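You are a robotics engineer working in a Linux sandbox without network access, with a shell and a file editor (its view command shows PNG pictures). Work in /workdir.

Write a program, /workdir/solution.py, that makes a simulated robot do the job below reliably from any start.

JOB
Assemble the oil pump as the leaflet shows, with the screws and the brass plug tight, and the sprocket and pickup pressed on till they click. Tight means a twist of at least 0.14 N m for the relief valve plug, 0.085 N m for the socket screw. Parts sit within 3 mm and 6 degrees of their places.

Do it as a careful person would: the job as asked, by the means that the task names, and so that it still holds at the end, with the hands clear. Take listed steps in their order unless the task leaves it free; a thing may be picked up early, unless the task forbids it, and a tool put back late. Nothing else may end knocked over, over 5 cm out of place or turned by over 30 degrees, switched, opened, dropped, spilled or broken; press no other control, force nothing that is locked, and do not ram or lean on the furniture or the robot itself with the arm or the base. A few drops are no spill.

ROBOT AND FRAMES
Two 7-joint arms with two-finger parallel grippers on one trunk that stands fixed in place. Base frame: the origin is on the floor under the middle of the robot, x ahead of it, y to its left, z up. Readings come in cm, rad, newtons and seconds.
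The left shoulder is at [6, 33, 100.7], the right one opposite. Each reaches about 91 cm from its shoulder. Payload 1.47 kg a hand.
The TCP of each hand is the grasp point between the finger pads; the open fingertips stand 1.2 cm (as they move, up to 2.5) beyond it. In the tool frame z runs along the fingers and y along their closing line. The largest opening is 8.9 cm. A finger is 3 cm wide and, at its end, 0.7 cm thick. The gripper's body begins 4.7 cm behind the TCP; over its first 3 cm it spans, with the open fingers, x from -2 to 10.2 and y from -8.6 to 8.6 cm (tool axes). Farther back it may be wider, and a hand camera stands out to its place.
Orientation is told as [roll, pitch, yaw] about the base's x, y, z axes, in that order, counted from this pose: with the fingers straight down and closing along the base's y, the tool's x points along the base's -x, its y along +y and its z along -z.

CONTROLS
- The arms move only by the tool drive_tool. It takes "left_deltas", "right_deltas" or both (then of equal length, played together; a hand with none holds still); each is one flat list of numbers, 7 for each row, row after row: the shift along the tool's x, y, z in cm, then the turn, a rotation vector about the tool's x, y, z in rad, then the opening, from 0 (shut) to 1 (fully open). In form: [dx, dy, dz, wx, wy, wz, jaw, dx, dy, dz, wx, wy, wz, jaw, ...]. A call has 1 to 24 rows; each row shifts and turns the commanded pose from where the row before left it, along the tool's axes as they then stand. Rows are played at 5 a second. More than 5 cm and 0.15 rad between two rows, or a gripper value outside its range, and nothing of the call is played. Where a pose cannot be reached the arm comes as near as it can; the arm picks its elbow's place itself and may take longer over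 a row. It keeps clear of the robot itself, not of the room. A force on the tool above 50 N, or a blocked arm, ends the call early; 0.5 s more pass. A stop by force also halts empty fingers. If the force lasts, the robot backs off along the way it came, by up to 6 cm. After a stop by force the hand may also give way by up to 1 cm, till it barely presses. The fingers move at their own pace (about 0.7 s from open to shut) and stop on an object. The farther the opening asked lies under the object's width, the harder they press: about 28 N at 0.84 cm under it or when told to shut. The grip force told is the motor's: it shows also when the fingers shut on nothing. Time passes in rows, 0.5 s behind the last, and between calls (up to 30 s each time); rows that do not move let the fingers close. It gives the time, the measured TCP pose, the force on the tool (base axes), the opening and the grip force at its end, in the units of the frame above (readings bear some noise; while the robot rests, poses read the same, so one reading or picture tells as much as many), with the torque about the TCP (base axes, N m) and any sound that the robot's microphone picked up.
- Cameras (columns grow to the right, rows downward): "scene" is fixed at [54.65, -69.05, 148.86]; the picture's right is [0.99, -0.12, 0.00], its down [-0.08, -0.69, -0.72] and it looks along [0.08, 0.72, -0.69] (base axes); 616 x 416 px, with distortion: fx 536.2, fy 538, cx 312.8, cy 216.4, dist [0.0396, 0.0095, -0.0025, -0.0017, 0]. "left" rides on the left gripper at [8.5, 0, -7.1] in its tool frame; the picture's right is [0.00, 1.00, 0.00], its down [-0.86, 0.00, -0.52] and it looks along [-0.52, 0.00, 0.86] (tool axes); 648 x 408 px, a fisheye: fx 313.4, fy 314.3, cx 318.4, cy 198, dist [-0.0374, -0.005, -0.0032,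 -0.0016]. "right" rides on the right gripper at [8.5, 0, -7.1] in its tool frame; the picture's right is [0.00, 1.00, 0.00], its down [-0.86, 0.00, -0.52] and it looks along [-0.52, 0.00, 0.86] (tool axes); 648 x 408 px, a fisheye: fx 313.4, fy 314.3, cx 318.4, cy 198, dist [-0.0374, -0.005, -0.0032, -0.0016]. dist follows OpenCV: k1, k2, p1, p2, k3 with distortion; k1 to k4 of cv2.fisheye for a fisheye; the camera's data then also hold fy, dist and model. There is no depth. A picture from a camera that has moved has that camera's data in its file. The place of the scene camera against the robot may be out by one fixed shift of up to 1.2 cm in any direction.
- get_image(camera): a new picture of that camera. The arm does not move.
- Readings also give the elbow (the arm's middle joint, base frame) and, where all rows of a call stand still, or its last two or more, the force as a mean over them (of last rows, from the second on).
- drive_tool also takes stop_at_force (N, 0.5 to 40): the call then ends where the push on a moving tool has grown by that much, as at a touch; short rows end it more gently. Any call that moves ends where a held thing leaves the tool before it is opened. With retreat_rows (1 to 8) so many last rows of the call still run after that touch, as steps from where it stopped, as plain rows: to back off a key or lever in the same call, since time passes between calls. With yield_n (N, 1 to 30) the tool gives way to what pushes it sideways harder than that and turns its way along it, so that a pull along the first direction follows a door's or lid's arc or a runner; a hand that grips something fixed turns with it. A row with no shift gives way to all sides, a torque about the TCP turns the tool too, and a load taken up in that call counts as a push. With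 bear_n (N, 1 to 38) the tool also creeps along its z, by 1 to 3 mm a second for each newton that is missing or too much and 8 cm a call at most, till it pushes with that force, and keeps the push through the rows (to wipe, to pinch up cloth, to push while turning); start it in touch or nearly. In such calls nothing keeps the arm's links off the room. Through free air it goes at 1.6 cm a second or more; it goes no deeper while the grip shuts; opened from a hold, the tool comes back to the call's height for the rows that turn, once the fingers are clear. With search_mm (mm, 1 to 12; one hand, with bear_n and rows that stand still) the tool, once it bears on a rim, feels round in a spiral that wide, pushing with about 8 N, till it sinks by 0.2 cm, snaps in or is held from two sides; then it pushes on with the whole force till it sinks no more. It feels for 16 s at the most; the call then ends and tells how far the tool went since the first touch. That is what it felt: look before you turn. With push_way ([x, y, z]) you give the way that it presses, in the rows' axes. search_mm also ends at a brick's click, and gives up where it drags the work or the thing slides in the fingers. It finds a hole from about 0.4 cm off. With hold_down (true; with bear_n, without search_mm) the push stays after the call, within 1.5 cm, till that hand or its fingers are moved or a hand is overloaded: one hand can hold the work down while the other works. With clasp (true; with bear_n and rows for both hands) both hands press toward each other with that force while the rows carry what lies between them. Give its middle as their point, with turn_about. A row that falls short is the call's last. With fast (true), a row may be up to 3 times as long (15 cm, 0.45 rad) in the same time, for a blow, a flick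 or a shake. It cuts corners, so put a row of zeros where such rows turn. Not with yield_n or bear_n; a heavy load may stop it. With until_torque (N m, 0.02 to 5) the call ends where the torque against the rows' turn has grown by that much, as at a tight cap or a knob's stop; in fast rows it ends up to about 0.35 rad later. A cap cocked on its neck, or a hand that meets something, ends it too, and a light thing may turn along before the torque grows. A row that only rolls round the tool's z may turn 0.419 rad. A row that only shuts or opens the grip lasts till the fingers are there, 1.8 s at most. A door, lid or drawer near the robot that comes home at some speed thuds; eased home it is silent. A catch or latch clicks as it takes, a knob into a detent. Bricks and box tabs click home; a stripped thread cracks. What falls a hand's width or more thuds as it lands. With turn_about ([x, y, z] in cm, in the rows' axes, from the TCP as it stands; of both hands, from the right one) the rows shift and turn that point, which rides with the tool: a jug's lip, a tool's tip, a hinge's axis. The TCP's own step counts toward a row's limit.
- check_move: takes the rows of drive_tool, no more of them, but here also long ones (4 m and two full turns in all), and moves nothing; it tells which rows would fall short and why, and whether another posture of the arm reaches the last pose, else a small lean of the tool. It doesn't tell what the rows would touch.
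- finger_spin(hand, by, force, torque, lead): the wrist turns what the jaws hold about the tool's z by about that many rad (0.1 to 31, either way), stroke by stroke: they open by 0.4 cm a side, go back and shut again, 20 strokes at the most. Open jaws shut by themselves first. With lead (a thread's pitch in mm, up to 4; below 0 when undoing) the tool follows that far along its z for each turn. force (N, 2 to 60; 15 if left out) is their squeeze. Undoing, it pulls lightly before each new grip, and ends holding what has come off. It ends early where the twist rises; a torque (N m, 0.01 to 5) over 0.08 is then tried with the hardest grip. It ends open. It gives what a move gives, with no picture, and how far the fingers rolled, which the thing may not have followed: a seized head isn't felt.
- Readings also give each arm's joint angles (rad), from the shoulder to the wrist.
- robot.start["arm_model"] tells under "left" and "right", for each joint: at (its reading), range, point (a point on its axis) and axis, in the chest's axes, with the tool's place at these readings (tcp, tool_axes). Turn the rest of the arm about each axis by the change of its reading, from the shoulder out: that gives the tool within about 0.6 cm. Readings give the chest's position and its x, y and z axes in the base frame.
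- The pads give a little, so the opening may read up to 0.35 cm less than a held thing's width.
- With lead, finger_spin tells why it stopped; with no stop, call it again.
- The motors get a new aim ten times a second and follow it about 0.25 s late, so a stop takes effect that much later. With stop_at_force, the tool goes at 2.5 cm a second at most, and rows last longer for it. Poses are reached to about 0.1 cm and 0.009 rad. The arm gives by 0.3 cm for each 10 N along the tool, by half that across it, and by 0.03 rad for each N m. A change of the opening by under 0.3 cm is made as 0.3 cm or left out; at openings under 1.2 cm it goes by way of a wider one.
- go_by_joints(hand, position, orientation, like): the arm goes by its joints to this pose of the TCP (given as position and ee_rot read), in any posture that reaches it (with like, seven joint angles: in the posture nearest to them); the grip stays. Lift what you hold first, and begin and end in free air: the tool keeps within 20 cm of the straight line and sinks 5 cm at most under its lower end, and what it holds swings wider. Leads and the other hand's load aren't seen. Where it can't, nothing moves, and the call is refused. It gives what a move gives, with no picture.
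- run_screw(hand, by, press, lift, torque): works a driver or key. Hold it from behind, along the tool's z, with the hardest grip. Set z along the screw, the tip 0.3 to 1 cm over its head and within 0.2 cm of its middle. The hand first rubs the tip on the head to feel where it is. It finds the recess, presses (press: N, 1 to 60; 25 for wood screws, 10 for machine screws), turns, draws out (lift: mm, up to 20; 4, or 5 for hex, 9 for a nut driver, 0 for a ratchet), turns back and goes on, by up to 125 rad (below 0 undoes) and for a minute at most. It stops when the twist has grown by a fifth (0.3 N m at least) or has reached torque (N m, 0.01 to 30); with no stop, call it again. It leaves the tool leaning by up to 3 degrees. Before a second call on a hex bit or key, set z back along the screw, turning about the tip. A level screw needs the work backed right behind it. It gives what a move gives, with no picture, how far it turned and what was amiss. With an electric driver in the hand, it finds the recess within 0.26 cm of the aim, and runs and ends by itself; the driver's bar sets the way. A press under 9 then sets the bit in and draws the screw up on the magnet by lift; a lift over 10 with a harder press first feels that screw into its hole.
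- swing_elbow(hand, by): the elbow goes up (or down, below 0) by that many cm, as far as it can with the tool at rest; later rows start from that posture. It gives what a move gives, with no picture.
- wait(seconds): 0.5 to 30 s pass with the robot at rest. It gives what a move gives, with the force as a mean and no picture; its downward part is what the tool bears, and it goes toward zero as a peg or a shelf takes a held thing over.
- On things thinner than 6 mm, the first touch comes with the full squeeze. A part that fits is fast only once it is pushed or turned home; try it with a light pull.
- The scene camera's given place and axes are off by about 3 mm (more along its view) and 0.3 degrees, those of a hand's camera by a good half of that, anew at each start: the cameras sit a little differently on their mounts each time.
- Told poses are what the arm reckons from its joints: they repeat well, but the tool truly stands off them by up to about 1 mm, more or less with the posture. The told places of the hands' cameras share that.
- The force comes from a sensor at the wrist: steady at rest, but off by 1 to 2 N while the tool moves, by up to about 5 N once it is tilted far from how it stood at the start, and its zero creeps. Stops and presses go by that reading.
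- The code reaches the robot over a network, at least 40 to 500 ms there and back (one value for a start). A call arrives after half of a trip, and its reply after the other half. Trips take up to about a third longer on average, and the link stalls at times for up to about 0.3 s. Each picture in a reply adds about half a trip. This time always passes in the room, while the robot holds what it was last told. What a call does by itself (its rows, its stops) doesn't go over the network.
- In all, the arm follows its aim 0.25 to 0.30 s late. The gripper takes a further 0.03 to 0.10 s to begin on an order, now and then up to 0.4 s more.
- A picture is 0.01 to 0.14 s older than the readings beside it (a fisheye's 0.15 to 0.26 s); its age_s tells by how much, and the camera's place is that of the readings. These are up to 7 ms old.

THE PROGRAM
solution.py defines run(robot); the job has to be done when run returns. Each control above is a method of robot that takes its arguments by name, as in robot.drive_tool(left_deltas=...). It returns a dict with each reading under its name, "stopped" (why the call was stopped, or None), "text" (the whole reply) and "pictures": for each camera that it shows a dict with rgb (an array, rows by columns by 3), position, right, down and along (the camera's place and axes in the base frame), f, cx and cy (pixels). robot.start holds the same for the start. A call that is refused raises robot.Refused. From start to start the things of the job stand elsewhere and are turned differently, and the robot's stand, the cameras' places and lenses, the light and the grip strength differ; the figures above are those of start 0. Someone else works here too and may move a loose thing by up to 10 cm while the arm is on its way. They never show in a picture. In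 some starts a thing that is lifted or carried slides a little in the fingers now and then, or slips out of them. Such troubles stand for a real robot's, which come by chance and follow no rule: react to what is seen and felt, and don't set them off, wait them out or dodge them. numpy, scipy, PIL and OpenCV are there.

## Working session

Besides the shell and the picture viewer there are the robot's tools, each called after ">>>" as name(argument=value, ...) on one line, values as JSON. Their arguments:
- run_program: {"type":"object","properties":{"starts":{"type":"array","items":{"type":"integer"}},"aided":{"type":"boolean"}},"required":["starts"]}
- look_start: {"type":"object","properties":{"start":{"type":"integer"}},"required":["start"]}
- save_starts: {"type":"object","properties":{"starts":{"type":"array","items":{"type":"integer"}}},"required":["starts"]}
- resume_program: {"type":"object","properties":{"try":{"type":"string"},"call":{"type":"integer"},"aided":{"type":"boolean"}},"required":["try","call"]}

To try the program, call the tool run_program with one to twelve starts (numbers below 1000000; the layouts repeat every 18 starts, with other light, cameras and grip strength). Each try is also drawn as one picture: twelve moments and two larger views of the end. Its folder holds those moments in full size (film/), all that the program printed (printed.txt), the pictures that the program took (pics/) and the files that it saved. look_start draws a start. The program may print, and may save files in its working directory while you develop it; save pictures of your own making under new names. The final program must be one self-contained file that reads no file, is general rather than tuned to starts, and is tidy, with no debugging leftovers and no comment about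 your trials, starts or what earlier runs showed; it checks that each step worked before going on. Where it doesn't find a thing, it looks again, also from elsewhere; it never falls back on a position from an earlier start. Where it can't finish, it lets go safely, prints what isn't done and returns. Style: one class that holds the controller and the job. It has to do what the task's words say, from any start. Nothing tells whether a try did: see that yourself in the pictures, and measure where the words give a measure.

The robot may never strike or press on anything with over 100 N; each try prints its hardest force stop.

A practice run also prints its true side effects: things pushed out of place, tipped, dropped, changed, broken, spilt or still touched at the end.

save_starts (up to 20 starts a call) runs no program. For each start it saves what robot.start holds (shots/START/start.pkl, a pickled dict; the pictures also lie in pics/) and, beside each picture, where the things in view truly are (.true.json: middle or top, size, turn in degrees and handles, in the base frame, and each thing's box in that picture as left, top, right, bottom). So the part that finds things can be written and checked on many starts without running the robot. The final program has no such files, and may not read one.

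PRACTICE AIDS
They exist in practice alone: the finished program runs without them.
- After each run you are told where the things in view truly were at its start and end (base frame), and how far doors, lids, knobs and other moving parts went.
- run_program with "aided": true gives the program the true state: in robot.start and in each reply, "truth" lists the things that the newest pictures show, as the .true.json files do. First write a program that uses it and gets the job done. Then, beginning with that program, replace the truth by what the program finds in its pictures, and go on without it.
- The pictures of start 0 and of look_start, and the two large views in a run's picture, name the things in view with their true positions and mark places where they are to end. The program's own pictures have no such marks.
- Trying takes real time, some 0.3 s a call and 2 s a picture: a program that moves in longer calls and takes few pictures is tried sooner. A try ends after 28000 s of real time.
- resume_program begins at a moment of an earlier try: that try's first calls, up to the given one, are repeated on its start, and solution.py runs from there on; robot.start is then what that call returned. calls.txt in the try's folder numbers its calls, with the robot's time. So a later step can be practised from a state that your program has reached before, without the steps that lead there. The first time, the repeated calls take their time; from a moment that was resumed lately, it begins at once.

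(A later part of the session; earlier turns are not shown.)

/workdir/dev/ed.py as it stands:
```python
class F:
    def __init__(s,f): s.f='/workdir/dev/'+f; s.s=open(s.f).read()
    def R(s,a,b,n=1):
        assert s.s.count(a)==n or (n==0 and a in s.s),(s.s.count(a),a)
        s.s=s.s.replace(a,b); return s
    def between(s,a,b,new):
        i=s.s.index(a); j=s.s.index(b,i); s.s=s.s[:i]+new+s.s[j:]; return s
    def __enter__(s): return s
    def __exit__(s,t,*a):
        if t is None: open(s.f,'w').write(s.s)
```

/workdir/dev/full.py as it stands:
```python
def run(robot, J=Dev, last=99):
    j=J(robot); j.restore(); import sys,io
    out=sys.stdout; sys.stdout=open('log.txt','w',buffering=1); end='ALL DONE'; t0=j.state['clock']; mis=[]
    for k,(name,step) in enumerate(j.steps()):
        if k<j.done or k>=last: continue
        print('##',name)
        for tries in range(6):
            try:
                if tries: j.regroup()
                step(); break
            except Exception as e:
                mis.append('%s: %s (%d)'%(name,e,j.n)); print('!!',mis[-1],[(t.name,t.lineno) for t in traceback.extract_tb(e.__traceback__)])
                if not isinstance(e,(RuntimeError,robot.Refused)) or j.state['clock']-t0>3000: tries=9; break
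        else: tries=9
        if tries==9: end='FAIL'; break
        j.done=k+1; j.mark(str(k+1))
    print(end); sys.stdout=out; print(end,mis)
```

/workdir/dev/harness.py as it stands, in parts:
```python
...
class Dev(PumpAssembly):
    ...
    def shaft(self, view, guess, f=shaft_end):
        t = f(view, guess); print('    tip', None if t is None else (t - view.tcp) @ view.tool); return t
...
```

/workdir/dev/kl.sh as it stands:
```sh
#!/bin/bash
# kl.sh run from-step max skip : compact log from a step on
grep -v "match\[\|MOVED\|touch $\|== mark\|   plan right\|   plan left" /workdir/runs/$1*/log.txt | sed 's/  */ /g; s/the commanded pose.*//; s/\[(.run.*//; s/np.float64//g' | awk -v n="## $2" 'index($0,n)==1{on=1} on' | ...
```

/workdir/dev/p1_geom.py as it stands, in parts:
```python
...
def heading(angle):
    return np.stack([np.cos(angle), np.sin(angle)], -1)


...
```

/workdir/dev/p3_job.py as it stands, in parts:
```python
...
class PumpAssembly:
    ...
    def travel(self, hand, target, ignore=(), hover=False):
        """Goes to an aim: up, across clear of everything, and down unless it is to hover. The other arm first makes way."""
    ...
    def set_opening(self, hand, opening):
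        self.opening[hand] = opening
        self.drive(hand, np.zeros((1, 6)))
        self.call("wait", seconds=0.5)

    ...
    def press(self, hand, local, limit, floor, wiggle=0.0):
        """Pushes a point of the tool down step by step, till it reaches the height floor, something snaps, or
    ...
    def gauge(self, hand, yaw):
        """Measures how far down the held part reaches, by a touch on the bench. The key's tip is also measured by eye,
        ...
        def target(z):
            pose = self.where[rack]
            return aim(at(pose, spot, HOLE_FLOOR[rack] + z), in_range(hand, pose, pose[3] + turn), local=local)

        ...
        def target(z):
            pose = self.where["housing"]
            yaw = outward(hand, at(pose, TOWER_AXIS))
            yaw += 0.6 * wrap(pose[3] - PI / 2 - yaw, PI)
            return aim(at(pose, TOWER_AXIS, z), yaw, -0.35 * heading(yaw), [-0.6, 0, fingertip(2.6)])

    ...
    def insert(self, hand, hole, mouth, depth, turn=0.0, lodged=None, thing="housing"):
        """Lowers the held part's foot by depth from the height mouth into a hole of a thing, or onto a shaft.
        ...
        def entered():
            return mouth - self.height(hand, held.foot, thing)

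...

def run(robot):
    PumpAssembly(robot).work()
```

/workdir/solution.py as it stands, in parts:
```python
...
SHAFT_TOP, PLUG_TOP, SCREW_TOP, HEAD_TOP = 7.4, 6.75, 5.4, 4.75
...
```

```bash
cd /workdir/dev; python3 - <<'E'
from ed import F
with F('p3_job.py') as f:
    f.R('''[1, 1, 1, 0.3] + [0.3] * 3 + [0.005] * 3, (8, 5, 3, 2, 1.5))''','''[1, 1, 1, 0.3] + [0.3] * 3 + [0.003, 0.003, 0], (8, 5, 3, 2, 1.5))''')
    f.R('''        self.opening[hand] = 0
        self.travel(hand, target(SCREW_TOP + 1.6))''','''        self.set_opening(hand, 0)
        self.travel(hand, target(SCREW_TOP + 1.6))''')
    f.R('''turn=0.0, lodged=None, thing="housing"):
        """Lowers the held part's foot by depth from the height mouth into a hole of a thing, or onto a shaft.
        Where it does not go in by lodged, it is lifted and tried again a little to the side."""''','''turn=0.0, lodged=None, thing="housing", force=9, rounds=(5, 20)):
        """Lowers the held part's foot by depth from the height mouth into a hole of a thing, or onto a shaft.
        Where force does not get it in by lodged, it is lifted and tried again a little to the side; rounds lists
        the number of such tries after each measurement."""''')
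    f.R('''        for count in (5, 20):
''','''        for again, count in enumerate(rounds):
            if again and (held.name == "key" or abs(held.axes[2, 2]) > 0.9):
                self.gauge(hand, self.where[thing][3] + turn)
''')
    f.R('''                    self.press(hand, held.foot, 9 if thing == "housing" else 4, floor, wiggle=0.14)
                if entered() >= lodged:
                    if entered() < depth - 0.2 and thing == "housing":
                        self.press(hand, held.foot, 14, floor)
                    return
''','''                    self.press(hand, held.foot, force, floor, wiggle=0.14)
                if entered() >= lodged:
                    for limit, wiggle in ((9, 0.14), (14, 0)):
                        if entered() < depth - 0.2 and thing == "housing":
                            self.press(hand, held.foot, limit, floor, wiggle)
                    return
''')
    f.R('''            if count < 10 and (held.name == "key" or abs(held.axes[2, 2]) > 0.9):
                self.gauge(hand, self.where[thing][3] + turn)
''','')
    f.R('''0.6 * way[1], 1.2), rack)''','''0.6 * way[1], 1.2), rack, 4)''')
    f.R('''TOOTH_PITCH / 2, lodged=1.7)''','''TOOTH_PITCH / 2, lodged=0.8, force=4, rounds=(7,))''')
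with F('harness.py') as f:
    f.R("""lodged=None, thing='housing'):
        n = self.n; super().insert(hand, hole, mouth, depth, turn, lodged, thing)""","""lodged=None, thing='housing', *a, **o):
        n = self.n; super().insert(hand, hole, mouth, depth, turn, lodged, thing, *a, **o)""")
E
cat build.py; grep "== mark" ../runs/046_start147/log.txt; grep "== mark 5 " ../runs/046_start15[0-4]/log.txt
cat > e30.py <<'E'
exec(open('/workdir/dev/full.py').read().replace('def run(','def run0(')) if 0 else None
E
python3 - <<'E'
s=open('/workdir/dev/full.py').read().replace('def run(robot, J=Dev, last=99)','def run(robot, J=Dev, last=6)')
open('/workdir/dev/e30.py','w').write(s)
E
python3 build.py e30.py 046_start147 5; ls -la ../solution.py
```

```text
import sys,base64,pickle
D='/workdir/dev/'
src=''.join(open(D+f).read() for f in('p1_geom.py','p2_vision.py','p2b_fallen.py','p3_job.py'))
if len(sys.argv)>1:
    st={}
    for run,mark in zip(sys.argv[2::2],sys.argv[3::2]):
        b=open(f'/workdir/runs/{run}/mark_{mark}.pkl','rb').read(); n=pickle.loads(b)['n']
        t=float([l for l in open(f'/workdir/runs/{run}/calls.txt') if l.split()[0]==str(n)][0].split()[1])
        st[t]=base64.b64encode(b).decode(); print('resume',run,'at call',n,'t',t)
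    src+=open(D+'harness.py').read()+f'\nSTATE={st!r}\n'+open(D+sys.argv[1]).read()
compile(src,'s','exec'); open('/workdir/solution.py','w').write(src)
== mark 1 call 3 t 8.8
== mark 2 call 14 t 56.7
== mark 3 call 63 t 136.2
== mark 4 call 97 t 178.3
== mark 5 call 149 t 246.6
../runs/046_start150/log.txt:== mark 5 call 153 t 264.4
../runs/046_start151/log.txt:== mark 5 call 118 t 203.1
../runs/046_start152/log.txt:== mark 5 call 136 t 265.0
../runs/046_start153/log.txt:== mark 5 call 127 t 241.1
../runs/046_start154/log.txt:== mark 5 call 132 t 269.0
resume 046_start147 at call 149 t 246.6
-rw-r--r-- 1 agent agent 111622 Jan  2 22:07 ../solution.py
```

>>> resume_program(try="046_start147", call=149, aided=true)

```text
start 147: the program ran to its end; ended at 293 s after 35 calls; force stops 0; side effects: none; picture: runs/047_start147/film.png
truly, at the start (base frame, cm): pump housing middle [69.2, -1.1, 76.7], turned -57.0 degrees; dowel pin middle [59.0, 23.0, 75.9], turned -90.0 degrees; dowel pin middle [59.0, 19.0, 75.9], turned -90.0 degrees; idler spindle middle [59.0, 14.5, 76.2], turned -90.0 degrees; idler gear middle [73.4, 10.5, 75.1], turned -96.0 degrees; drive gear middle [64.0, 14.5, 78.2], turned -90.0 degrees; relief plunger middle [64.0, 23.0, 75.6], turned -90.0 degrees; relief spring middle [64.0, 19.0, 75.8], turned -90.0 degrees; pump cover middle [72.4, 21.1, 75.3], turned -84.0 degrees; socket screw middle [58.9, -18.1, 75.8], turned -90.0 degrees; socket screw middle [58.9, -21.7, 75.8], turned -90.0 degrees; socket screw middle [58.9, -25.3, 75.8], turned -90.0 degrees; socket screw middle [58.9, -28.9, 75.8], turned -90.0 degrees; relief valve plug middle [63.9, -18.7, 75.8], turned -90.0 degrees; drive sprocket middle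 [75.4, -16.2, 74.8], turned -91.0 degrees; oil pickup middle [63.9, -23.9, 77.9], turned -90.0 degrees
truly, at the end (base frame, cm): pump housing middle [60.0, -2.1, 76.7], turned -90.0 degrees; dowel pin middle [59.0, 19.0, 75.9], turned -90.0 degrees; idler spindle middle [60.1, -2.4, 75.8], turned -89.0 degrees; idler gear middle [60.0, -2.5, 76.3], turned -92.0 degrees; drive gear middle [60.0, 0.8, 77.9], turned -71.0 degrees; relief plunger middle [64.0, 23.0, 75.6], turned -90.0 degrees; relief spring middle [64.0, 19.0, 75.8], turned -90.0 degrees; pump cover middle [72.4, 21.1, 75.3], turned -84.0 degrees; socket screw middle [58.9, -18.1, 75.8], turned -90.0 degrees; socket screw middle [58.9, -21.7, 75.8], turned -90.0 degrees; socket screw middle [58.9, -25.3, 75.8], turned -90.0 degrees; socket screw middle [58.9, -28.9, 75.8], turned -90.0 degrees; relief valve plug middle [63.9, -18.7, 75.8], turned -90.0 degrees; drive sprocket middle [75.4, -16.2, 74.8], turned -91.0 degrees; oil pickup middle [63.9, -23.9, 77.9], turned -90.0 degrees; t-handle hex key middle [75.6, -26.4, 79.7], turned -90.0 degrees
ALL DONE []
```

```bash
cd /workdir/dev; W=700 ./kl.sh 047_start147 "fit the drive gear" 22 0
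python3 - <<'E'
s=open('/workdir/dev/full.py').read().replace('def run(robot, J=Dev, last=99)','''class Off(Dev):
    k = 0
    def insert(self, hand, hole, *a, **o):
        if self.held[hand].name == 'drive gear' and 'force' in o:
            d = 0.24 * heading(self.n * 1.0 if not self.k else self.k); self.k = self.k or self.n; print('   BIAS', d)
            self.held[hand].foot = self.held[hand].foot + np.append(d, 0)
        super().insert(hand, hole, *a, **o)
def run(robot, J=Off, last=6)''')
open('/workdir/dev/e30.py','w').write(s)
E
python3 build.py e30.py
```

```text
## fit the drive gear
 grip left drive gear 1.2 [-1.06 0.21 0.26] [-0.06 0. 7.47]
 T160[ 0. -0.01 0.14]t1 i[-0.05 0.02 7.46]
 inserted housing 2.16 of 2.10 calls 5 [-0. -0.05]
 p7.29
 excess -0.11
ALL DONE
```

>>> run_program(starts=[149,147,151,152,153,158], aided=true)

```text
start 149: the program ran to its end; ended at 606 s after 372 calls; force stops 0; side effects: none; picture: runs/048_start149/film.png
truly, at the start (base frame, cm): pump housing middle [73.8, -2.3, 76.7], turned -95.0 degrees; dowel pin middle [59.0, 23.0, 75.9], turned -90.0 degrees; dowel pin middle [59.0, 19.0, 75.9], turned -90.0 degrees; idler spindle middle [59.0, 14.5, 76.2], turned -90.0 degrees; idler gear middle [61.2, 3.8, 75.1], turned -72.0 degrees; drive gear middle [64.0, 14.5, 78.2], turned -90.0 degrees; relief plunger middle [64.0, 23.0, 75.6], turned -90.0 degrees; relief spring middle [64.0, 19.0, 75.8], turned -90.0 degrees; pump cover middle [75.7, 25.5, 75.3], turned -57.0 degrees; socket screw middle [58.9, -18.1, 75.8], turned -90.0 degrees; socket screw middle [58.9, -21.7, 75.8], turned -90.0 degrees; socket screw middle [58.9, -25.3, 75.8], turned -90.0 degrees; socket screw middle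 [58.9, -28.9, 75.8], turned -90.0 degrees; relief valve plug middle [63.9, -18.7, 75.8], turned -90.0 degrees; drive sprocket middle [79.5, -16.2, 74.8], turned -108.0 degrees; oil pickup middle [63.9, -23.9, 77.9], turned -90.0 degrees
truly, at the end (base frame, cm): pump housing middle [60.0, -2.2, 76.7], turned -88.0 degrees; dowel pin middle [59.0, 23.0, 75.9], turned -90.0 degrees; dowel pin middle [59.0, 19.0, 75.9], turned -90.0 degrees; idler spindle middle [60.0, -2.5, 75.8], turned -89.0 degrees; idler gear middle [60.0, -2.6, 76.3], turned 134.0 degrees; drive gear middle [59.9, 0.7, 77.9], turned 176.0 degrees; relief spring middle [64.0, 19.0, 75.8], turned -90.0 degrees; pump cover middle [75.7, 25.5, 75.3], turned -57.0 degrees; socket screw middle [58.9, -18.1, 75.8], turned -90.0 degrees; socket screw middle [58.9, -21.7, 75.8], turned -90.0 degrees; socket screw middle [58.9, -25.3, 75.8], turned -90.0 degrees; socket screw middle [58.9, -28.9, 75.8], turned -90.0 degrees; relief valve plug middle [63.9, -18.7, 75.8], turned -90.0 degrees; drive sprocket middle [79.5, -16.2, 74.8], turned -108.0 degrees; oil pickup middle [63.9, -23.9, 77.9], turned -90.0 degrees; t-handle hex key middle [75.6, -26.4, 79.7], turned -90.0 degrees
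ALL DONE ['fit the drive gear: the drive gear does not go into its place (229)']

start 147: the program ran to its end; ended at 1512 s after 789 calls; force stops 0; side effects: none; picture: runs/048_start147/film.png
truly, at the start (base frame, cm): pump housing middle [69.2, -1.1, 76.7], turned -57.0 degrees; dowel pin middle [59.0, 23.0, 75.9], turned -90.0 degrees; dowel pin middle [59.0, 19.0, 75.9], turned -90.0 degrees; idler spindle middle [59.0, 14.5, 76.2], turned -90.0 degrees; idler gear middle [73.4, 10.5, 75.1], turned -96.0 degrees; drive gear middle [64.0, 14.5, 78.2], turned -90.0 degrees; relief plunger middle [64.0, 23.0, 75.6], turned -90.0 degrees; relief spring middle [64.0, 19.0, 75.8], turned -90.0 degrees; pump cover middle [72.4, 21.1, 75.3], turned -84.0 degrees; socket screw middle [58.9, -18.1, 75.8], turned -90.0 degrees; socket screw middle [58.9, -21.7, 75.8], turned -90.0 degrees; socket screw middle [58.9, -25.3, 75.8], turned -90.0 degrees; socket screw middle [58.9, -28.9, 75.8], turned -90.0 degrees; relief valve plug middle [63.9, -18.7, 75.8], turned -90.0 degrees; drive sprocket middle [75.4, -16.2, 74.8], turned -91.0 degrees; oil pickup middle [63.9, -23.9, 77.9], turned -90.0 degrees
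truly, at the end (base frame, cm): pump housing middle [60.1, -2.6, 76.7], turned -90.0 degrees; dowel pin middle [59.0, 23.0, 75.9], turned -90.0 degrees; dowel pin middle [59.0, 19.0, 75.9], turned -90.0 degrees; idler spindle middle [60.1, -2.9, 75.8], turned -90.0 degrees; idler gear middle [60.1, -2.9, 76.3], turned -89.0 degrees; drive gear middle [57.1, 45.9, 77.2], turned -140.0 degrees; relief plunger middle [64.0, 23.0, 75.6], turned -90.0 degrees; relief spring middle [64.0, 19.0, 75.8], turned -90.0 degrees; pump cover middle [72.4, 21.1, 75.3], turned -84.0 degrees; socket screw middle [58.9, -18.1, 75.8], turned -90.0 degrees; socket screw middle [58.9, -21.7, 75.8], turned -90.0 degrees; socket screw middle [58.9, -25.3, 75.8], turned -90.0 degrees; socket screw middle [58.9, -28.9, 75.8], turned -90.0 degrees; relief valve plug middle [63.9, -18.7, 75.8], turned -90.0 degrees; drive sprocket middle [75.4, -16.2, 74.8], turned -91.0 degrees; oil pickup middle [63.9, -23.9, 77.9], turned -90.0 degrees
FAIL ['fit the drive gear: the drive gear does not go into its place (218)', 'fit the drive gear: the left hand did not get hold of the drive gear (331)', 'fit the drive gear: the left hand did not get hold of the drive gear (446)', 'fit the drive gear: the left hand did not get hold of the drive gear (560)', 'fit the drive gear: the left hand did not get hold of the drive gear (674)', 'fit the drive gear: the left hand did not get hold of the drive gear (789)']

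start 151: the program ran to its end; ended at 323 s after 198 calls; force stops 0; side effects: none; picture: runs/048_start151/film.png
truly, at the start (base frame, cm): pump housing middle [71.3, -4.2, 76.7], turned -69.0 degrees; dowel pin middle [59.0, 23.0, 75.9], turned -90.0 degrees; dowel pin middle [59.0, 19.0, 75.9], turned -90.0 degrees; idler spindle middle [59.0, 14.5, 76.2], turned -90.0 degrees; idler gear middle [64.4, 7.8, 75.1], turned -120.0 degrees; drive gear middle [64.0, 14.5, 78.2], turned -90.0 degrees; relief plunger middle [64.0, 23.0, 75.6], turned -90.0 degrees; relief spring middle [64.0, 19.0, 75.8], turned -90.0 degrees; pump cover middle [81.2, 20.9, 75.3], turned -101.0 degrees; socket screw middle [58.9, -18.1, 75.8], turned -90.0 degrees; socket screw middle [58.9, -21.7, 75.8], turned -90.0 degrees; socket screw middle [58.9, -25.3, 75.8], turned -90.0 degrees; socket screw middle [58.9, -28.9, 75.8], turned -90.0 degrees; relief valve plug middle [63.9, -18.7, 75.8], turned -90.0 degrees; drive sprocket middle [60.6, -12.6, 74.8], turned -100.0 degrees; oil pickup middle [63.9, -23.9, 77.9], turned -90.0 degrees
truly, at the end (base frame, cm): pump housing middle [59.7, -2.4, 76.7], turned -86.0 degrees; dowel pin middle [59.0, 23.0, 75.9], turned -90.0 degrees; dowel pin middle [59.0, 19.0, 75.9], turned -90.0 degrees; idler spindle middle [59.7, -2.7, 75.8], turned -84.0 degrees; idler gear middle [59.8, -2.7, 76.3], turned 99.0 degrees; drive gear middle [59.5, 0.6, 77.9], turned -71.0 degrees; relief plunger middle [64.0, 23.0, 75.6], turned -90.0 degrees; relief spring middle [64.0, 19.0, 75.8], turned -90.0 degrees; pump cover middle [81.2, 20.9, 75.3], turned -101.0 degrees; socket screw middle [58.9, -18.1, 75.8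], turned -90.0 degrees; socket screw middle [58.9, -21.7, 75.8], turned -90.0 degrees; socket screw middle [58.9, -25.3, 75.8], turned -90.0 degrees; socket screw middle [58.9, -28.9, 75.8], turned -90.0 degrees; relief valve plug middle [63.9, -18.7, 75.8], turned -90.0 degrees; drive sprocket middle [60.6, -12.6, 74.8], turned -100.0 degrees; oil pickup middle [63.9, -23.9, 77.9], turned -90.0 degrees
ALL DONE []

start 152: the program ran to its end; ended at 418 s after 226 calls; force stops 0; side effects: none; picture: runs/048_start152/film.png
truly, at the start (base frame, cm): pump housing middle [67.2, 0.6, 76.7], turned -83.0 degrees; dowel pin middle [59.0, 23.0, 75.9], turned -90.0 degrees; dowel pin middle [59.0, 19.0, 75.9], turned -90.0 degrees; idler spindle middle [59.0, 14.5, 76.2], turned -90.0 degrees; idler gear middle [75.9, 9.4, 75.1], turned -83.0 degrees; drive gear middle [64.0, 14.5, 78.2], turned -90.0 degrees; relief plunger middle [64.0, 23.0, 75.6], turned -90.0 degrees; relief spring middle [64.0, 19.0, 75.8], turned -90.0 degrees; pump cover middle [72.3, 27.0, 75.3], turned -70.0 degrees; socket screw middle [58.9, -18.1, 75.8], turned -90.0 degrees; socket screw middle [58.9, -21.7, 75.8], turned -90.0 degrees; socket screw middle [58.9, -25.3, 75.8], turned -90.0 degrees; socket screw middle [58.9, -28.9, 75.8], turned -90.0 degrees; relief valve plug middle [63.9, -18.7, 75.8], turned -90.0 degrees; drive sprocket middle [79.4, -17.1, 74.8], turned -116.0 degrees; oil pickup middle [63.9, -23.9, 77.9], turned -90.0 degrees
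truly, at the end (base frame, cm): pump housing middle [60.0, -2.4, 76.7], turned -90.0 degrees; dowel pin middle [59.0, 23.0, 75.9], turned -90.0 degrees; dowel pin middle [59.0, 19.0, 75.9], turned -90.0 degrees; idler spindle middle [60.1, -2.7, 75.8], turned -89.0 degrees; idler gear middle [60.1, -2.7, 76.3], turned 126.0 degrees; drive gear middle [60.1, 0.6, 77.9], turned -71.0 degrees; relief plunger middle [64.0, 23.0, 75.6], turned -90.0 degrees; relief spring middle [64.0, 19.0, 75.8], turned -90.0 degrees; pump cover middle [72.3, 27.0, 75.3], turned -70.0 degrees; socket screw middle [58.9, -18.1, 75.8], turned -90.0 degrees; socket screw middle [58.9, -21.7, 75.8], turned -90.0 degrees; socket screw middle [58.9, -25.3, 75.8], turned -90.0 degrees; socket screw middle [58.9, -28.9, 75.8], turned -90.0 degrees; relief valve plug middle [63.9, -18.7, 75.8], turned -90.0 degrees; drive sprocket middle [79.4, -17.1, 74.8], turned -116.0 degrees; oil pickup middle [63.9, -23.9, 77.9], turned -90.0 degrees
ALL DONE []

start 153: the program ran to its end; ended at 345 s after 187 calls; force stops 0; side effects: none; picture: runs/048_start153/film.png
truly, at the start (base frame, cm): pump housing middle [71.9, -0.3, 76.7], turned -126.0 degrees; dowel pin middle [59.0, 23.0, 75.9], turned -90.0 degrees; dowel pin middle [59.0, 19.0, 75.9], turned -90.0 degrees; idler spindle middle [59.0, 14.5, 76.2], turned -90.0 degrees; idler gear middle [70.4, 12.8, 75.1], turned -75.0 degrees; drive gear middle [64.0, 14.5, 78.2], turned -90.0 degrees; relief plunger middle [64.0, 23.0, 75.6], turned -90.0 degrees; relief spring middle [64.0, 19.0, 75.8], turned -90.0 degrees; pump cover middle [78.5, 21.9, 75.3], turned -90.0 degrees; socket screw middle [58.9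, -18.1, 75.8], turned -90.0 degrees; socket screw middle [58.9, -21.7, 75.8], turned -90.0 degrees; socket screw middle [58.9, -25.3, 75.8], turned -90.0 degrees; socket screw middle [58.9, -28.9, 75.8], turned -90.0 degrees; relief valve plug middle [63.9, -18.7, 75.8], turned -90.0 degrees; drive sprocket middle [66.1, -13.6, 74.8], turned -82.0 degrees; oil pickup middle [63.9, -23.9, 77.9], turned -90.0 degrees
truly, at the end (base frame, cm): pump housing middle [60.0, -2.4, 76.7], turned -90.0 degrees; dowel pin middle [59.0, 23.0, 75.9], turned -90.0 degrees; dowel pin middle [59.0, 19.0, 75.9], turned -90.0 degrees; idler spindle middle [60.0, -2.7, 75.8], turned -90.0 degrees; idler gear middle [60.0, -2.7, 76.3], turned 162.0 degrees; drive gear middle [60.0, 0.5, 77.9], turned -72.0 degrees; relief plunger middle [64.0, 23.0, 75.6], turned -90.0 degrees; relief spring middle [64.0, 19.0, 75.8], turned -90.0 degrees; pump cover middle [78.5, 21.9, 75.3], turned -90.0 degrees; socket screw middle [58.9, -18.1, 75.8], turned -90.0 degrees; socket screw middle [58.9, -21.7, 75.8], turned -90.0 degrees; socket screw middle [58.9, -25.3, 75.8], turned -90.0 degrees; socket screw middle [58.9, -28.9, 75.8], turned -90.0 degrees; relief valve plug middle [63.9, -18.7, 75.8], turned -90.0 degrees; drive sprocket middle [66.1, -13.6, 74.8], turned -82.0 degrees; oil pickup middle [63.9, -23.9, 77.9], turned -90.0 degrees
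ALL DONE []

start 158: the program ran to its end; ended at 539 s after 330 calls; force stops 0; side effects: none; picture: runs/048_start158/film.png
truly, at the start (base frame, cm): pump housing middle [72.6, -0.8, 76.7], turned -106.0 degrees; dowel pin middle [59.0, 23.0, 75.9], turned -90.0 degrees; dowel pin middle [59.0, 19.0, 75.9], turned -90.0 degrees; idler spindle middle [59.0, 14.5, 76.2], turned -90.0 degrees; idler gear middle [75.5, 13.2, 75.1], turned -58.0 degrees; drive gear middle [64.0, 14.5, 78.2], turned -90.0 degrees; relief plunger middle [64.0, 23.0, 75.6], turned -90.0 degrees; relief spring middle [64.0, 19.0, 75.8], turned -90.0 degrees; pump cover middle [74.9, 25.4, 75.3], turned -108.0 degrees; socket screw middle [58.9, -18.1, 75.8], turned -90.0 degrees; socket screw middle [58.9, -21.7, 75.8], turned -90.0 degrees; socket screw middle [58.9, -25.3, 75.8], turned -90.0 degrees; socket screw middle [58.9, -28.9, 75.8], turned -90.0 degrees; relief valve plug middle [63.9, -18.7, 75.8], turned -90.0 degrees; drive sprocket middle [69.6, -14.6, 74.8], turned -77.0 degrees; oil pickup middle [63.9, -23.9, 77.9], turned -90.0 degrees
truly, at the end (base frame, cm): pump housing middle [60.3, -2.5, 76.7], turned -91.0 degrees; dowel pin middle [59.0, 19.0, 75.9], turned -90.0 degrees; idler spindle middle [60.3, -2.8, 75.8], turned -90.0 degrees; idler gear middle [60.3, -2.8, 76.3], turned -56.0 degrees; drive gear middle [60.4, 0.5, 77.9], turned -179.0 degrees; relief spring middle [64.0, 19.0, 75.8], turned -90.0 degrees; pump cover middle [74.9, 25.4, 75.3], turned -108.0 degrees; socket screw middle [58.9, -18.1, 75.8], turned -90.0 degrees; socket screw middle [58.9, -21.7, 75.8], turned -90.0 degrees; socket screw middle [58.9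, -25.3, 75.8], turned -90.0 degrees; socket screw middle [58.9, -28.9, 75.8], turned -90.0 degrees; relief valve plug middle [63.9, -18.7, 75.8], turned -90.0 degrees; drive sprocket middle [69.6, -14.6, 74.8], turned -77.0 degrees; oil pickup middle [63.9, -23.9, 77.9], turned -90.0 degrees; t-handle hex key middle [75.6, -26.4, 79.7], turned -90.0 degrees; pump leaflet middle [101.4, -2.8, 87.3], turned -82.0 degrees
ALL DONE ['fit the drive gear: the drive gear does not go into its place (205)']
```

```bash
cd /workdir/dev; for s in 149 147 151 152 153 158; do echo "-- $s"; grep "   cal" ../runs/048_start$s/log.txt | tail -1; W=420 ./kl.sh 048_start$s "fit the drive gear" 17 2; done
```

```text
-- 149
   cal [60.41 -1.   74.11 -1.58] [0.23 0.2  0.16] [-0.02  0.17  0.  ]
 grip left drive gear 1.19 [ 0.13 -0.39 -0.17] [0.01 0.01 7.48]
 T173[-0. -0.08 0.21]t0 i[ 0.05 -0.09 7.49]
 BIAS [-0.12 0.21]
 p2.65 T188[ 0.12 -0.2 0.16]t1 p2.60 p2.61 p2.58 p2.57 p2.60 p2.53
!! fit the drive gear: the drive gear does not go into its place (229) 
 T238[ 0.16 -0.13 0.14]t35 T241[ 0.07 -0.12 0.19]t4 p1.65 T255[ 0.19 -0.03 0.09]t4 p1.64 p1.67 p1.65 p1.63 T281[ 0.13 -0.09 -0.09]t3
 gauged [-0.06 0.12 7.49] [-0.06 0.12 7.67] at [67.75 1.04]
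 p1.46 p1.44 p1.45 p1.45 p0.94
 inserted pin rack 0.80 of 0.75 calls 72 [-0.2 -0.03]
 grip left drive gear 1.16 [ 0.32 -0.44 0.44] [-0.02 0.03 7.51]
 T333[-0.02 -0.04 0.17]t0 i[-0.04 0.09 7.5 ]
 BIAS [-0.12 0.21]
 T339[ 0.06 -0.38 0.1 ]t0 p1.14 p0.48
 inserted housing 2.12 of 2.10 calls 20 [-0.1 0.14]
 p7.31
 excess -0.09
ALL DONE
-- 147
   cal [60.18 -1.23 74.05 -1.57] [ 0.08 -0.05  0.16] [-0.34 -0.05  0.  ]
 grip left drive gear 1.2 [-0.05 0.48 -0.19] [-0.04 -0.01 7.45]
 T164[ 0. -0. 0.07]t0 i[0. 0.04 7.48]
 BIAS [ 0.19 -0.14]
 T170[-0.24 0.15 -0. ]t0 p2.58 p2.57 p2.56 p2.57 p2.56 p2.53 p2.56
!! fit the drive gear: the drive gear does not go into its place (218) 
 T227[-0.26 0.14 0.01]t32 T230[-0.28 0.08 -0.04]t0
 [235 377s] drive_tool stopped in row 5 (left hand): the held thing left the tool {'heard': 'thud'}
 travel left [63.85 14.46 84.04] 0.05 [-0. -0.] at [58.94 22.93 91.17] ((3.0250050000120834), array([-0.01, -0. ])) [0.548, 0.304, -0.4, 1.841, 0.138, 1.026, -0.024]
 round[247] drive gear [58.94 22.93 75. ] 0.00
 round[257] drive gear [57. 20. 75.] 0.00
 round[267] drive gear [71. 20. 75.] 0.38 [83.34 17.08 75.79] tilt 107 TRUE ([57.1, 45.8, 77.2], 30)
 round[277] drive gear [83.34 17.08 75.79] 0.00
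 round[287] drive gear [57. 0. 75.] 0.00
 round[297] drive gear [71. 0. 75.] 0.00
 round[307] drive gear [ 57. -21. 75.] 0.00
 round[317] drive gear [ 71. -21. 75.] 0.17 [63.62 -5.9 79.08] tilt 60 TRUE ([57.1, 45.8, 77.2], 31)
 grip left drive gear 2.08 [-0.4 0.19 -0.07] None
-- 151
   cal [59.68 -1.   74.01  4.79] [ 0.01 -0.04 -0.2 ] [0.44 0.23 0.  ]
 grip left drive gear 1.2 [ 0.37 -1.33 1.61] [ 0.02 -0.01 7.47]
 T134[-0.05 0.07 0.14]t0 i[ 0.09 -0.03 7.47]
 BIAS [0.17 0.17]
 T140[-0.26 -0.1 0.11]t1 p2.67 p2.65 p2.71 p2.67 p1.24 p1.26
 inserted housing 1.34 of 2.10 calls 45 [-0.01 0.19]
 p7.37
 excess -0.03
ALL DONE
-- 152
   cal [60.16 -1.04 73.96 -1.57] [0.03 0.04 0.14] [0.09 0.08 0.  ]
 grip left drive gear 1.21 [ 0.19 -0.98 0.21] [ 0.03 -0.01 7.45]
 T150[-0.06 0.07 0.04]t0 i[ 0.06 -0.03 7.48]
 BIAS [-0.12 -0.21]
 T159[-0.03 0.24 -0.03]t1 p2.64 p2.64 T179[ 0.24 0.17 -0.06]t4 p2.59 p2.68 p2.63 p0.51
 inserted housing 2.09 of 2.10 calls 57 [-0.17 -0.22]
 p7.42
 excess 0.02
ALL DONE
-- 153
   cal [60.16 -1.06 74.   -1.58] [-0.1   0.01 -0.25] [-0.05  0.39  0.  ]
 grip left drive gear 1.2 [-0.19 0.09 -0.1 ] [-0.01 -0.01 7.47]
 T134[ 0.05 -0.05 0.05]t0 i[0.07 0.02 7.47]
 BIAS [0.17 0.17]
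 T140[-0.2 -0.18 0.03]t0 p2.57 p2.57 p2.65 p2.59
 inserted housing 2.11 of 2.10 calls 34 [-0.01 0.23]
 p7.40
 excess -0.00
ALL DONE
-- 158
   cal [60.36 -1.12 74.02 -1.58] [ 0.02  0.16 -0.04] [-0.08  0.02  0.  ]
 grip left drive gear 1.22 [-0.46 0.17 -0.21] [0. 0. 7.44]
 T152[-0.03 0.02 0.06]t0 i[-0.03 0.05 7.45]
 BIAS [ 0.24 -0.02]
 T158[-0.27 0.06 0.05]t0 p2.60 p2.58 p2.56 p2.60 p2.59 p2.54 p2.59
!! fit the drive gear: the drive gear does not go into its place (205) 
 T214[-0.25 -0.05 0.02]t32 T217[-0.33 -0.04 -0.03]t0 p1.50 p1.52 p0.92
 inserted pin rack 0.68 of 0.75 calls 23 [ 0.07 -0.11]
 grip left drive gear 1.22 [ 0.8 -0.5 -0.45] [0.04 0.02 7.46]
 T264[-0.01 -0.03 0.04]t0 i[0.07 0.07 7.47]
 BIAS [ 0.24 -0.02]
 T270[-0.29 0.01 -0.02]t0 p2.60 p2.61 p2.56 p2.64 p1.16 p1.16
 inserted housing 1.44 of 2.10 calls 47 [-0.08 0.17]
 p7.37
 excess -0.03
ALL DONE
```

View /workdir/runs/048_start147/film.png

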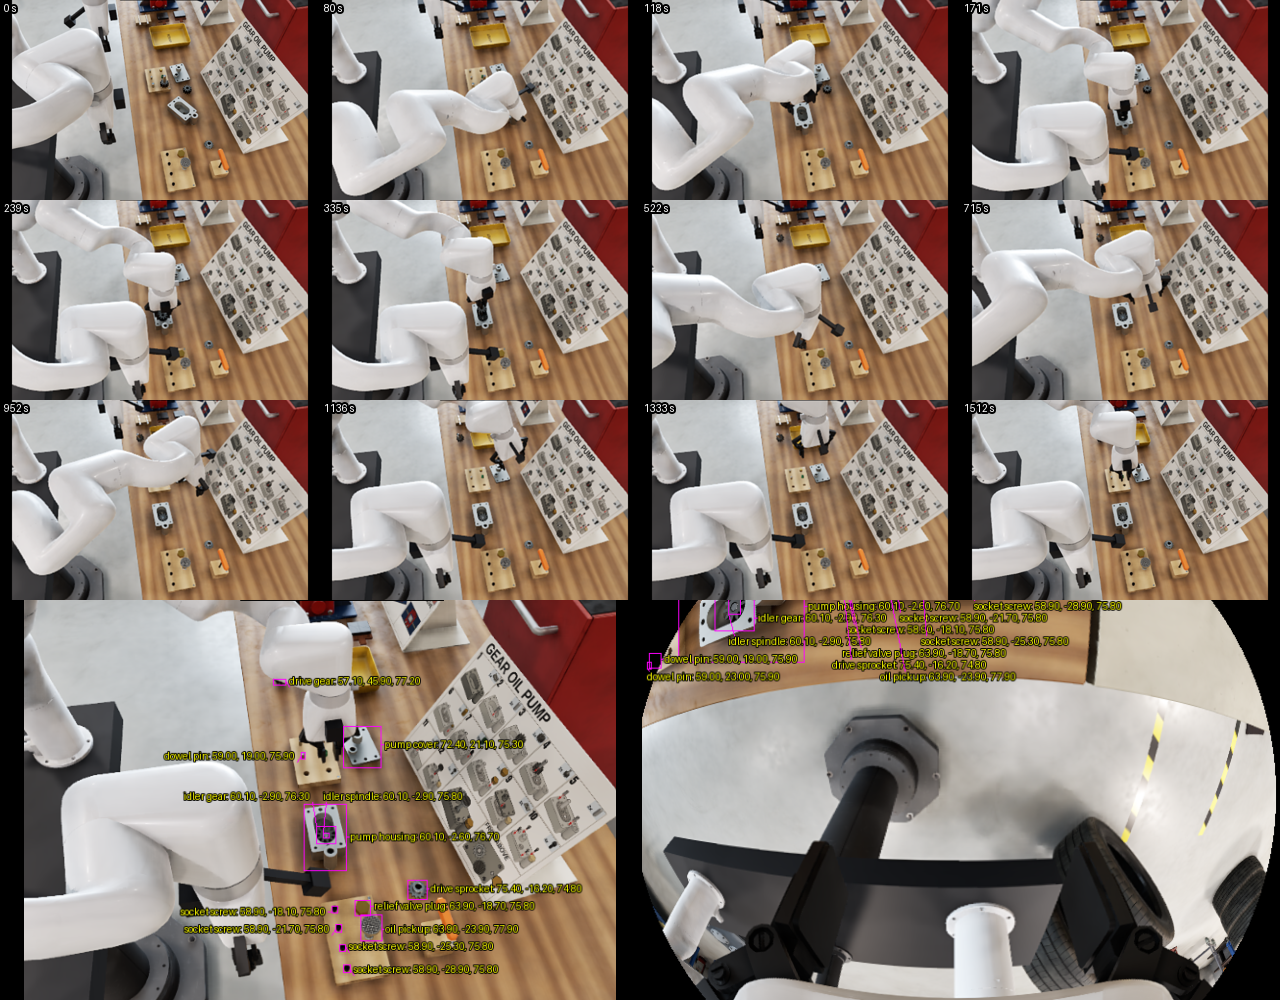

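```bash
cd /workdir/dev; cat p2b_fallen.py
```

```text
# A part that has fallen is found by its silhouette against the wood. It is taken as a set of rods,
# and it may be turned in any way.

def rods(name):
    """The start, end and radius of each rod of a part, in its frame."""
    found = []
    for middle, half, rounding, bottom, top in SHAPES[name]:
        if any(half):
            radius, length = (top - bottom) / 2, half[1] + rounding
            side = half[0] + rounding - radius
            found += [(np.array([x, -length, top - radius]), np.array([x, length, top - radius]), radius)
                      for x in np.linspace(-side, side, int(1.3 * side / radius) + 1)]
        else:
            found.append((np.append(middle, bottom), np.append(middle, top), rounding))
    return found


def skin(name):
    """Points all over a part, in its frame."""
    points = []
    for start, end, radius in rods(name):
        across = np.linalg.svd([end - start])[2][1:]
        points += [centre + radius * heading(np.arange(8) * PI / 4) @ across
                   for centre in np.linspace(start, end, int(np.linalg.norm(end - start) / 0.8) + 2)]
    return np.vstack(points)


def level_grid(centre, span, cell, z):
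    steps = np.arange(-span, span + cell / 2, cell)
    return np.stack(np.meshgrid(centre[0] + steps, centre[1] + steps, [z], indexing="ij"), -1)[:, :, 0]


def strangers(view, name, blocks):
    """The view as a picture of 1 where the part's colour shows and -1 where it does not. It is 0 where the given
    blocks may hide the part or be taken for it, and on patches much too large to be the part."""
    light = np.log(view.image + 4)
    colour = light - light[..., 1:2] * np.float32([1, 0, 1])
    bench = np.vstack([level_grid((62, y), 12, 0.5, BENCH_GUESS) for y in (-14, 14)])
    wood = sample(SimpleNamespace(image=colour), project(view, bench))[in_sight(view, bench)]
    red, bright, blue = np.moveaxis(colour - np.median(wood, 0), -1, 0)
    green, brass, orange = (-red - 0.39) / 0.06, (-blue - 1.3 * red - 0.28) / 0.06, (0.2 * bright - blue - 0.24) / 0.06
    grey, dark, no_shadow = (blue - 0.1 * bright - 0.17) / 0.06, (-bright - 1.25) / 0.2, (blue - red + 0.36) / 0.1
    black, steel = np.maximum(grey, dark), np.maximum(grey, np.minimum(dark, no_shadow))
    shade = {"spring": green, "plug": brass, "plunger": brass, "screw": black, "key": np.maximum(orange, black)}.get(name, steel)
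    image, way = np.clip(shade, -1, 1).astype(np.float32), heading(np.arange(16) * PI / 8 + 0.1)
    vivid = np.maximum(image, 0) * (name in ("spring", "plug", "plunger"))
    for pose, half, rounding, bottom, top in blocks:
        corners = [at(pose, xy, z) for xy in np.sign(way) * half + way * (rounding + 0.15) for z in (bottom, top + 0.1)]
        cv2.fillConvexPoly(image, cv2.convexHull(np.rint(project(view, np.array(corners))).astype(np.int32)), 0)
    image = np.where(image == 0, vivid, image)
    area = np.sort(np.ptp(skin(name), axis=0))[1:].prod() * (view.focal[0] / (view.origin[2] - BENCH_GUESS - 2)) ** 2
    _, patches, measures, _ = cv2.connectedComponentsWithStats((image > 0.3).astype(np.uint8), connectivity=4)
    large = (patches > 0) & (measures[patches, cv2.CC_STAT_AREA] > min(4 * area, 1.5 * area + 3000))
    image[(cv2.dilate(large.astype(np.uint8), np.ones((7, 7), np.uint8)) > 0) & (image > -0.5)] = 0
    return SimpleNamespace(**{**vars(view), "image": image})


def evidence(mask, grid):
    """What a picture of strangers shows on a grid of points, as far as the bench is behind them."""
    behind = mask.origin + (grid - mask.origin) * (mask.origin[2] - BENCH_GUESS) / (mask.origin[2] - grid[..., 2:])
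    on_bench = ((behind[..., :2] > [BENCH_EDGE + 0.3, -35.0]) & (behind[..., :2] < [84.0, 33.0])).all(-1)
    return sample(mask, project(mask, grid)) * in_sight(mask, grid) * on_bench


def seeds(masks, name, centre, span, count):
    """The places at which the views agree best that the part is there."""
    grids = np.array([level_grid(centre, span, 0.2, BENCH_GUESS + height) for height in (0.5, 1.2, 2.0, 2.9, 4.0, 6.0)])
    blur = min(np.sort(np.ptp(skin(name), axis=0))[1] + 0.3, 3.0)
    votes = np.array([cv2.GaussianBlur(sum(evidence(mask, grid) for mask in masks), (0, 0), blur) for grid in grids])
    found = []
    while len(found) < count and votes.max() > 0.15 * len(masks):
        found.append(grids[np.unravel_index(votes.argmax(), votes.shape)])
        votes[np.linalg.norm((grids - found[-1])[..., :2], axis=-1) < 1.8] = -9
    return found


def covered(eye, points, name, origins, turns, margin=0.0):
    """For each trial pose of a part, which of the points it hides from the eye."""
    ahead = unit(points.mean(0) - eye)
    axes = np.linalg.svd([ahead])[2][1:].T

    def flat(places):
        return ((places - eye) @ axes / ((places - eye) @ ahead)[:, None]).astype(np.float32)

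    spots, hidden = flat(points).T, False
    for start, end, radius in rods(name):
        starts, ends = origins + turns.apply(start), origins + turns.apply(end)
        ray, a, b = (starts + ends) / 2 - eye, flat(starts), flat(ends)
        way, depth = unit(b - a + 1e-9), (ray @ ahead)[:, None].astype(np.float32)
        end_on = abs((unit(ends - starts) * unit(ray)).sum(1))[:, None].astype(np.float32)
        along, across = (abs(w @ spots - (w * (a + b) / 2).sum(1)[:, None]) for w in (way, way[:, ::-1] * np.float32([1, -1])))
        radius *= 0.92 if radius > 1.3 and name != "pickup" else 1.0
        beyond = np.maximum(along - np.linalg.norm(b - a, axis=1)[:, None] / 2 - margin / depth, 0) / (end_on + 0.02)
        hidden = hidden | (beyond ** 2 + across ** 2 < ((radius + margin) / depth) ** 2)
    return hidden


def rested(surface, middles, turns, ground, step):
    """Trial poses, let down onto the ground and tipped over till they lie still. The points of surface count
    from the part's centre of mass; ground(points) gives the height of what lies below. Also tells which
    of the poses rest on one level."""
    tips = np.vstack([np.c_[heading(np.arange(6) * PI / 3), np.zeros(6)], np.zeros(3)])[::-1]
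    for angle in step * np.array([1, 1, 0.6, 0.35, 0.2, 0.1]):
        trials = Rotation.from_rotvec(angle * tips).as_matrix()[:, None] @ turns
        outside = middles[:, None] + surface @ trials.swapaxes(-1, -2)
        rises = (ground(outside) - outside[..., 2]).max(-1) + 0.06 * angle * tips.any(1)[:, None]
        turns, middles = trials[rises.argmin(0), np.arange(len(middles))], middles + rises.min(0)[:, None] * UP
    outside = middles[:, None] + surface @ turns.swapaxes(-1, -2)
    below = np.ma.masked_where(outside[..., 2] > ground(outside) + 0.15, ground(outside))
    return middles, Rotation.from_matrix(turns), (below.max(1) - below.min(1)).filled(1) < 0.2


def silhouette_fit(masks, name, seed, ground):
    """The resting pose near seed in which a part covers the most of its colour and the least wood, found by
    breeding trial poses. Wood counts for little at first, so that a thin part is not lost."""
    surface, random = skin(name), np.random.default_rng(0)
    middle, size = np.average(surface, 0, np.hypot(surface[:, 0], surface[:, 1])), np.ptp(surface, axis=0).max()
    grid = level_grid(seed, 0.8 * size + 1.5, (size + 2.5) / 40, seed[2])
    points, patches = grid.reshape(-1, 3), [(mask.origin, evidence(mask, grid).ravel()) for mask in masks]
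    middles = seed + random.normal(0, 0.2 * size, (1200, 3))
    turns = Rotation.concatenate([Rotation.identity(150), Rotation.random(1050, 0)])
    for spread in 0.8 ** np.arange(16):
        middles, turns, level = rested(surface - middle, middles, turns.as_matrix(), ground, 0.03 + 0.3 * spread)
        origins = middles - turns.apply(middle)
        score = sum(covered(eye, points, name, origins, turns).astype(np.float32) @ np.maximum(values, 0.8 * spread - 1)
                    for eye, values in patches)
        best = np.argsort(-score - 0.12 * abs(score) * level)[:int(8 + 70 * spread)]
        origin, turn, centre, parents = origins[best[:1]], turns[best[:1]], middles[best[0]], np.resize(best, 300)
        noise = random.normal(0, spread, (300, 6)) * (np.arange(300) >= len(best))[:, None]
        middles, turns = middles[parents] + 0.12 * size * noise[:, :3], Rotation.from_rotvec(0.45 * noise[:, 3:]) * turns[parents]
    met, total = 0, 1e-6
    for eye, values in patches:
        inside, around = (covered(eye, points, name, origin, turn, margin)[0] for margin in (0, 0.6))
        met += np.maximum(values[inside], 0).sum()
        total += (0.3 + 0.7 * abs(values[inside])).sum() + np.maximum(values[around & ~inside], 0).sum()
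    return SimpleNamespace(name=name, origin=origin[0], axes=turn[0].as_matrix(), middle=centre, merit=met / total)
```

```bash
cd /workdir/dev; sed -i 's/force=4, rounds=(7,))/force=4, rounds=(14,))/' p3_job.py; cp p3_job.py old/p3_v35.py; python3 build.py; cd ..; python3 -m pyflakes solution.py 2>&1 | head; wc solution.py; grep -n "open(\|pickle\|truth\|print(" solution.py
```

```text
python3.13: No module named pyflakes
 1858 11796 99088 solution.py
529:def footprint(name, pose):
1074:            room = gaps(near[:, None] + footprint(held.name, pose), others + self.work_room(held.name)).min(1)
1123:                        and gaps(footprint(name, self.where[name]), self.work_room(name)).min() < 0.5]
1201:        load = np.vstack([hand_points(6.8), ring((0, 0), 5.5, -30, 12)[:, :3], (footprint("housing", pose) - low.tcp) @ low.tool])
1841:                print(f"{title}: {mishap}")
1849:            return print("The pump is assembled.")
1853:            print(f"letting go: {mishap}")
1854:        print("Not done: " + "; ".join(title for title, _ in steps))
```

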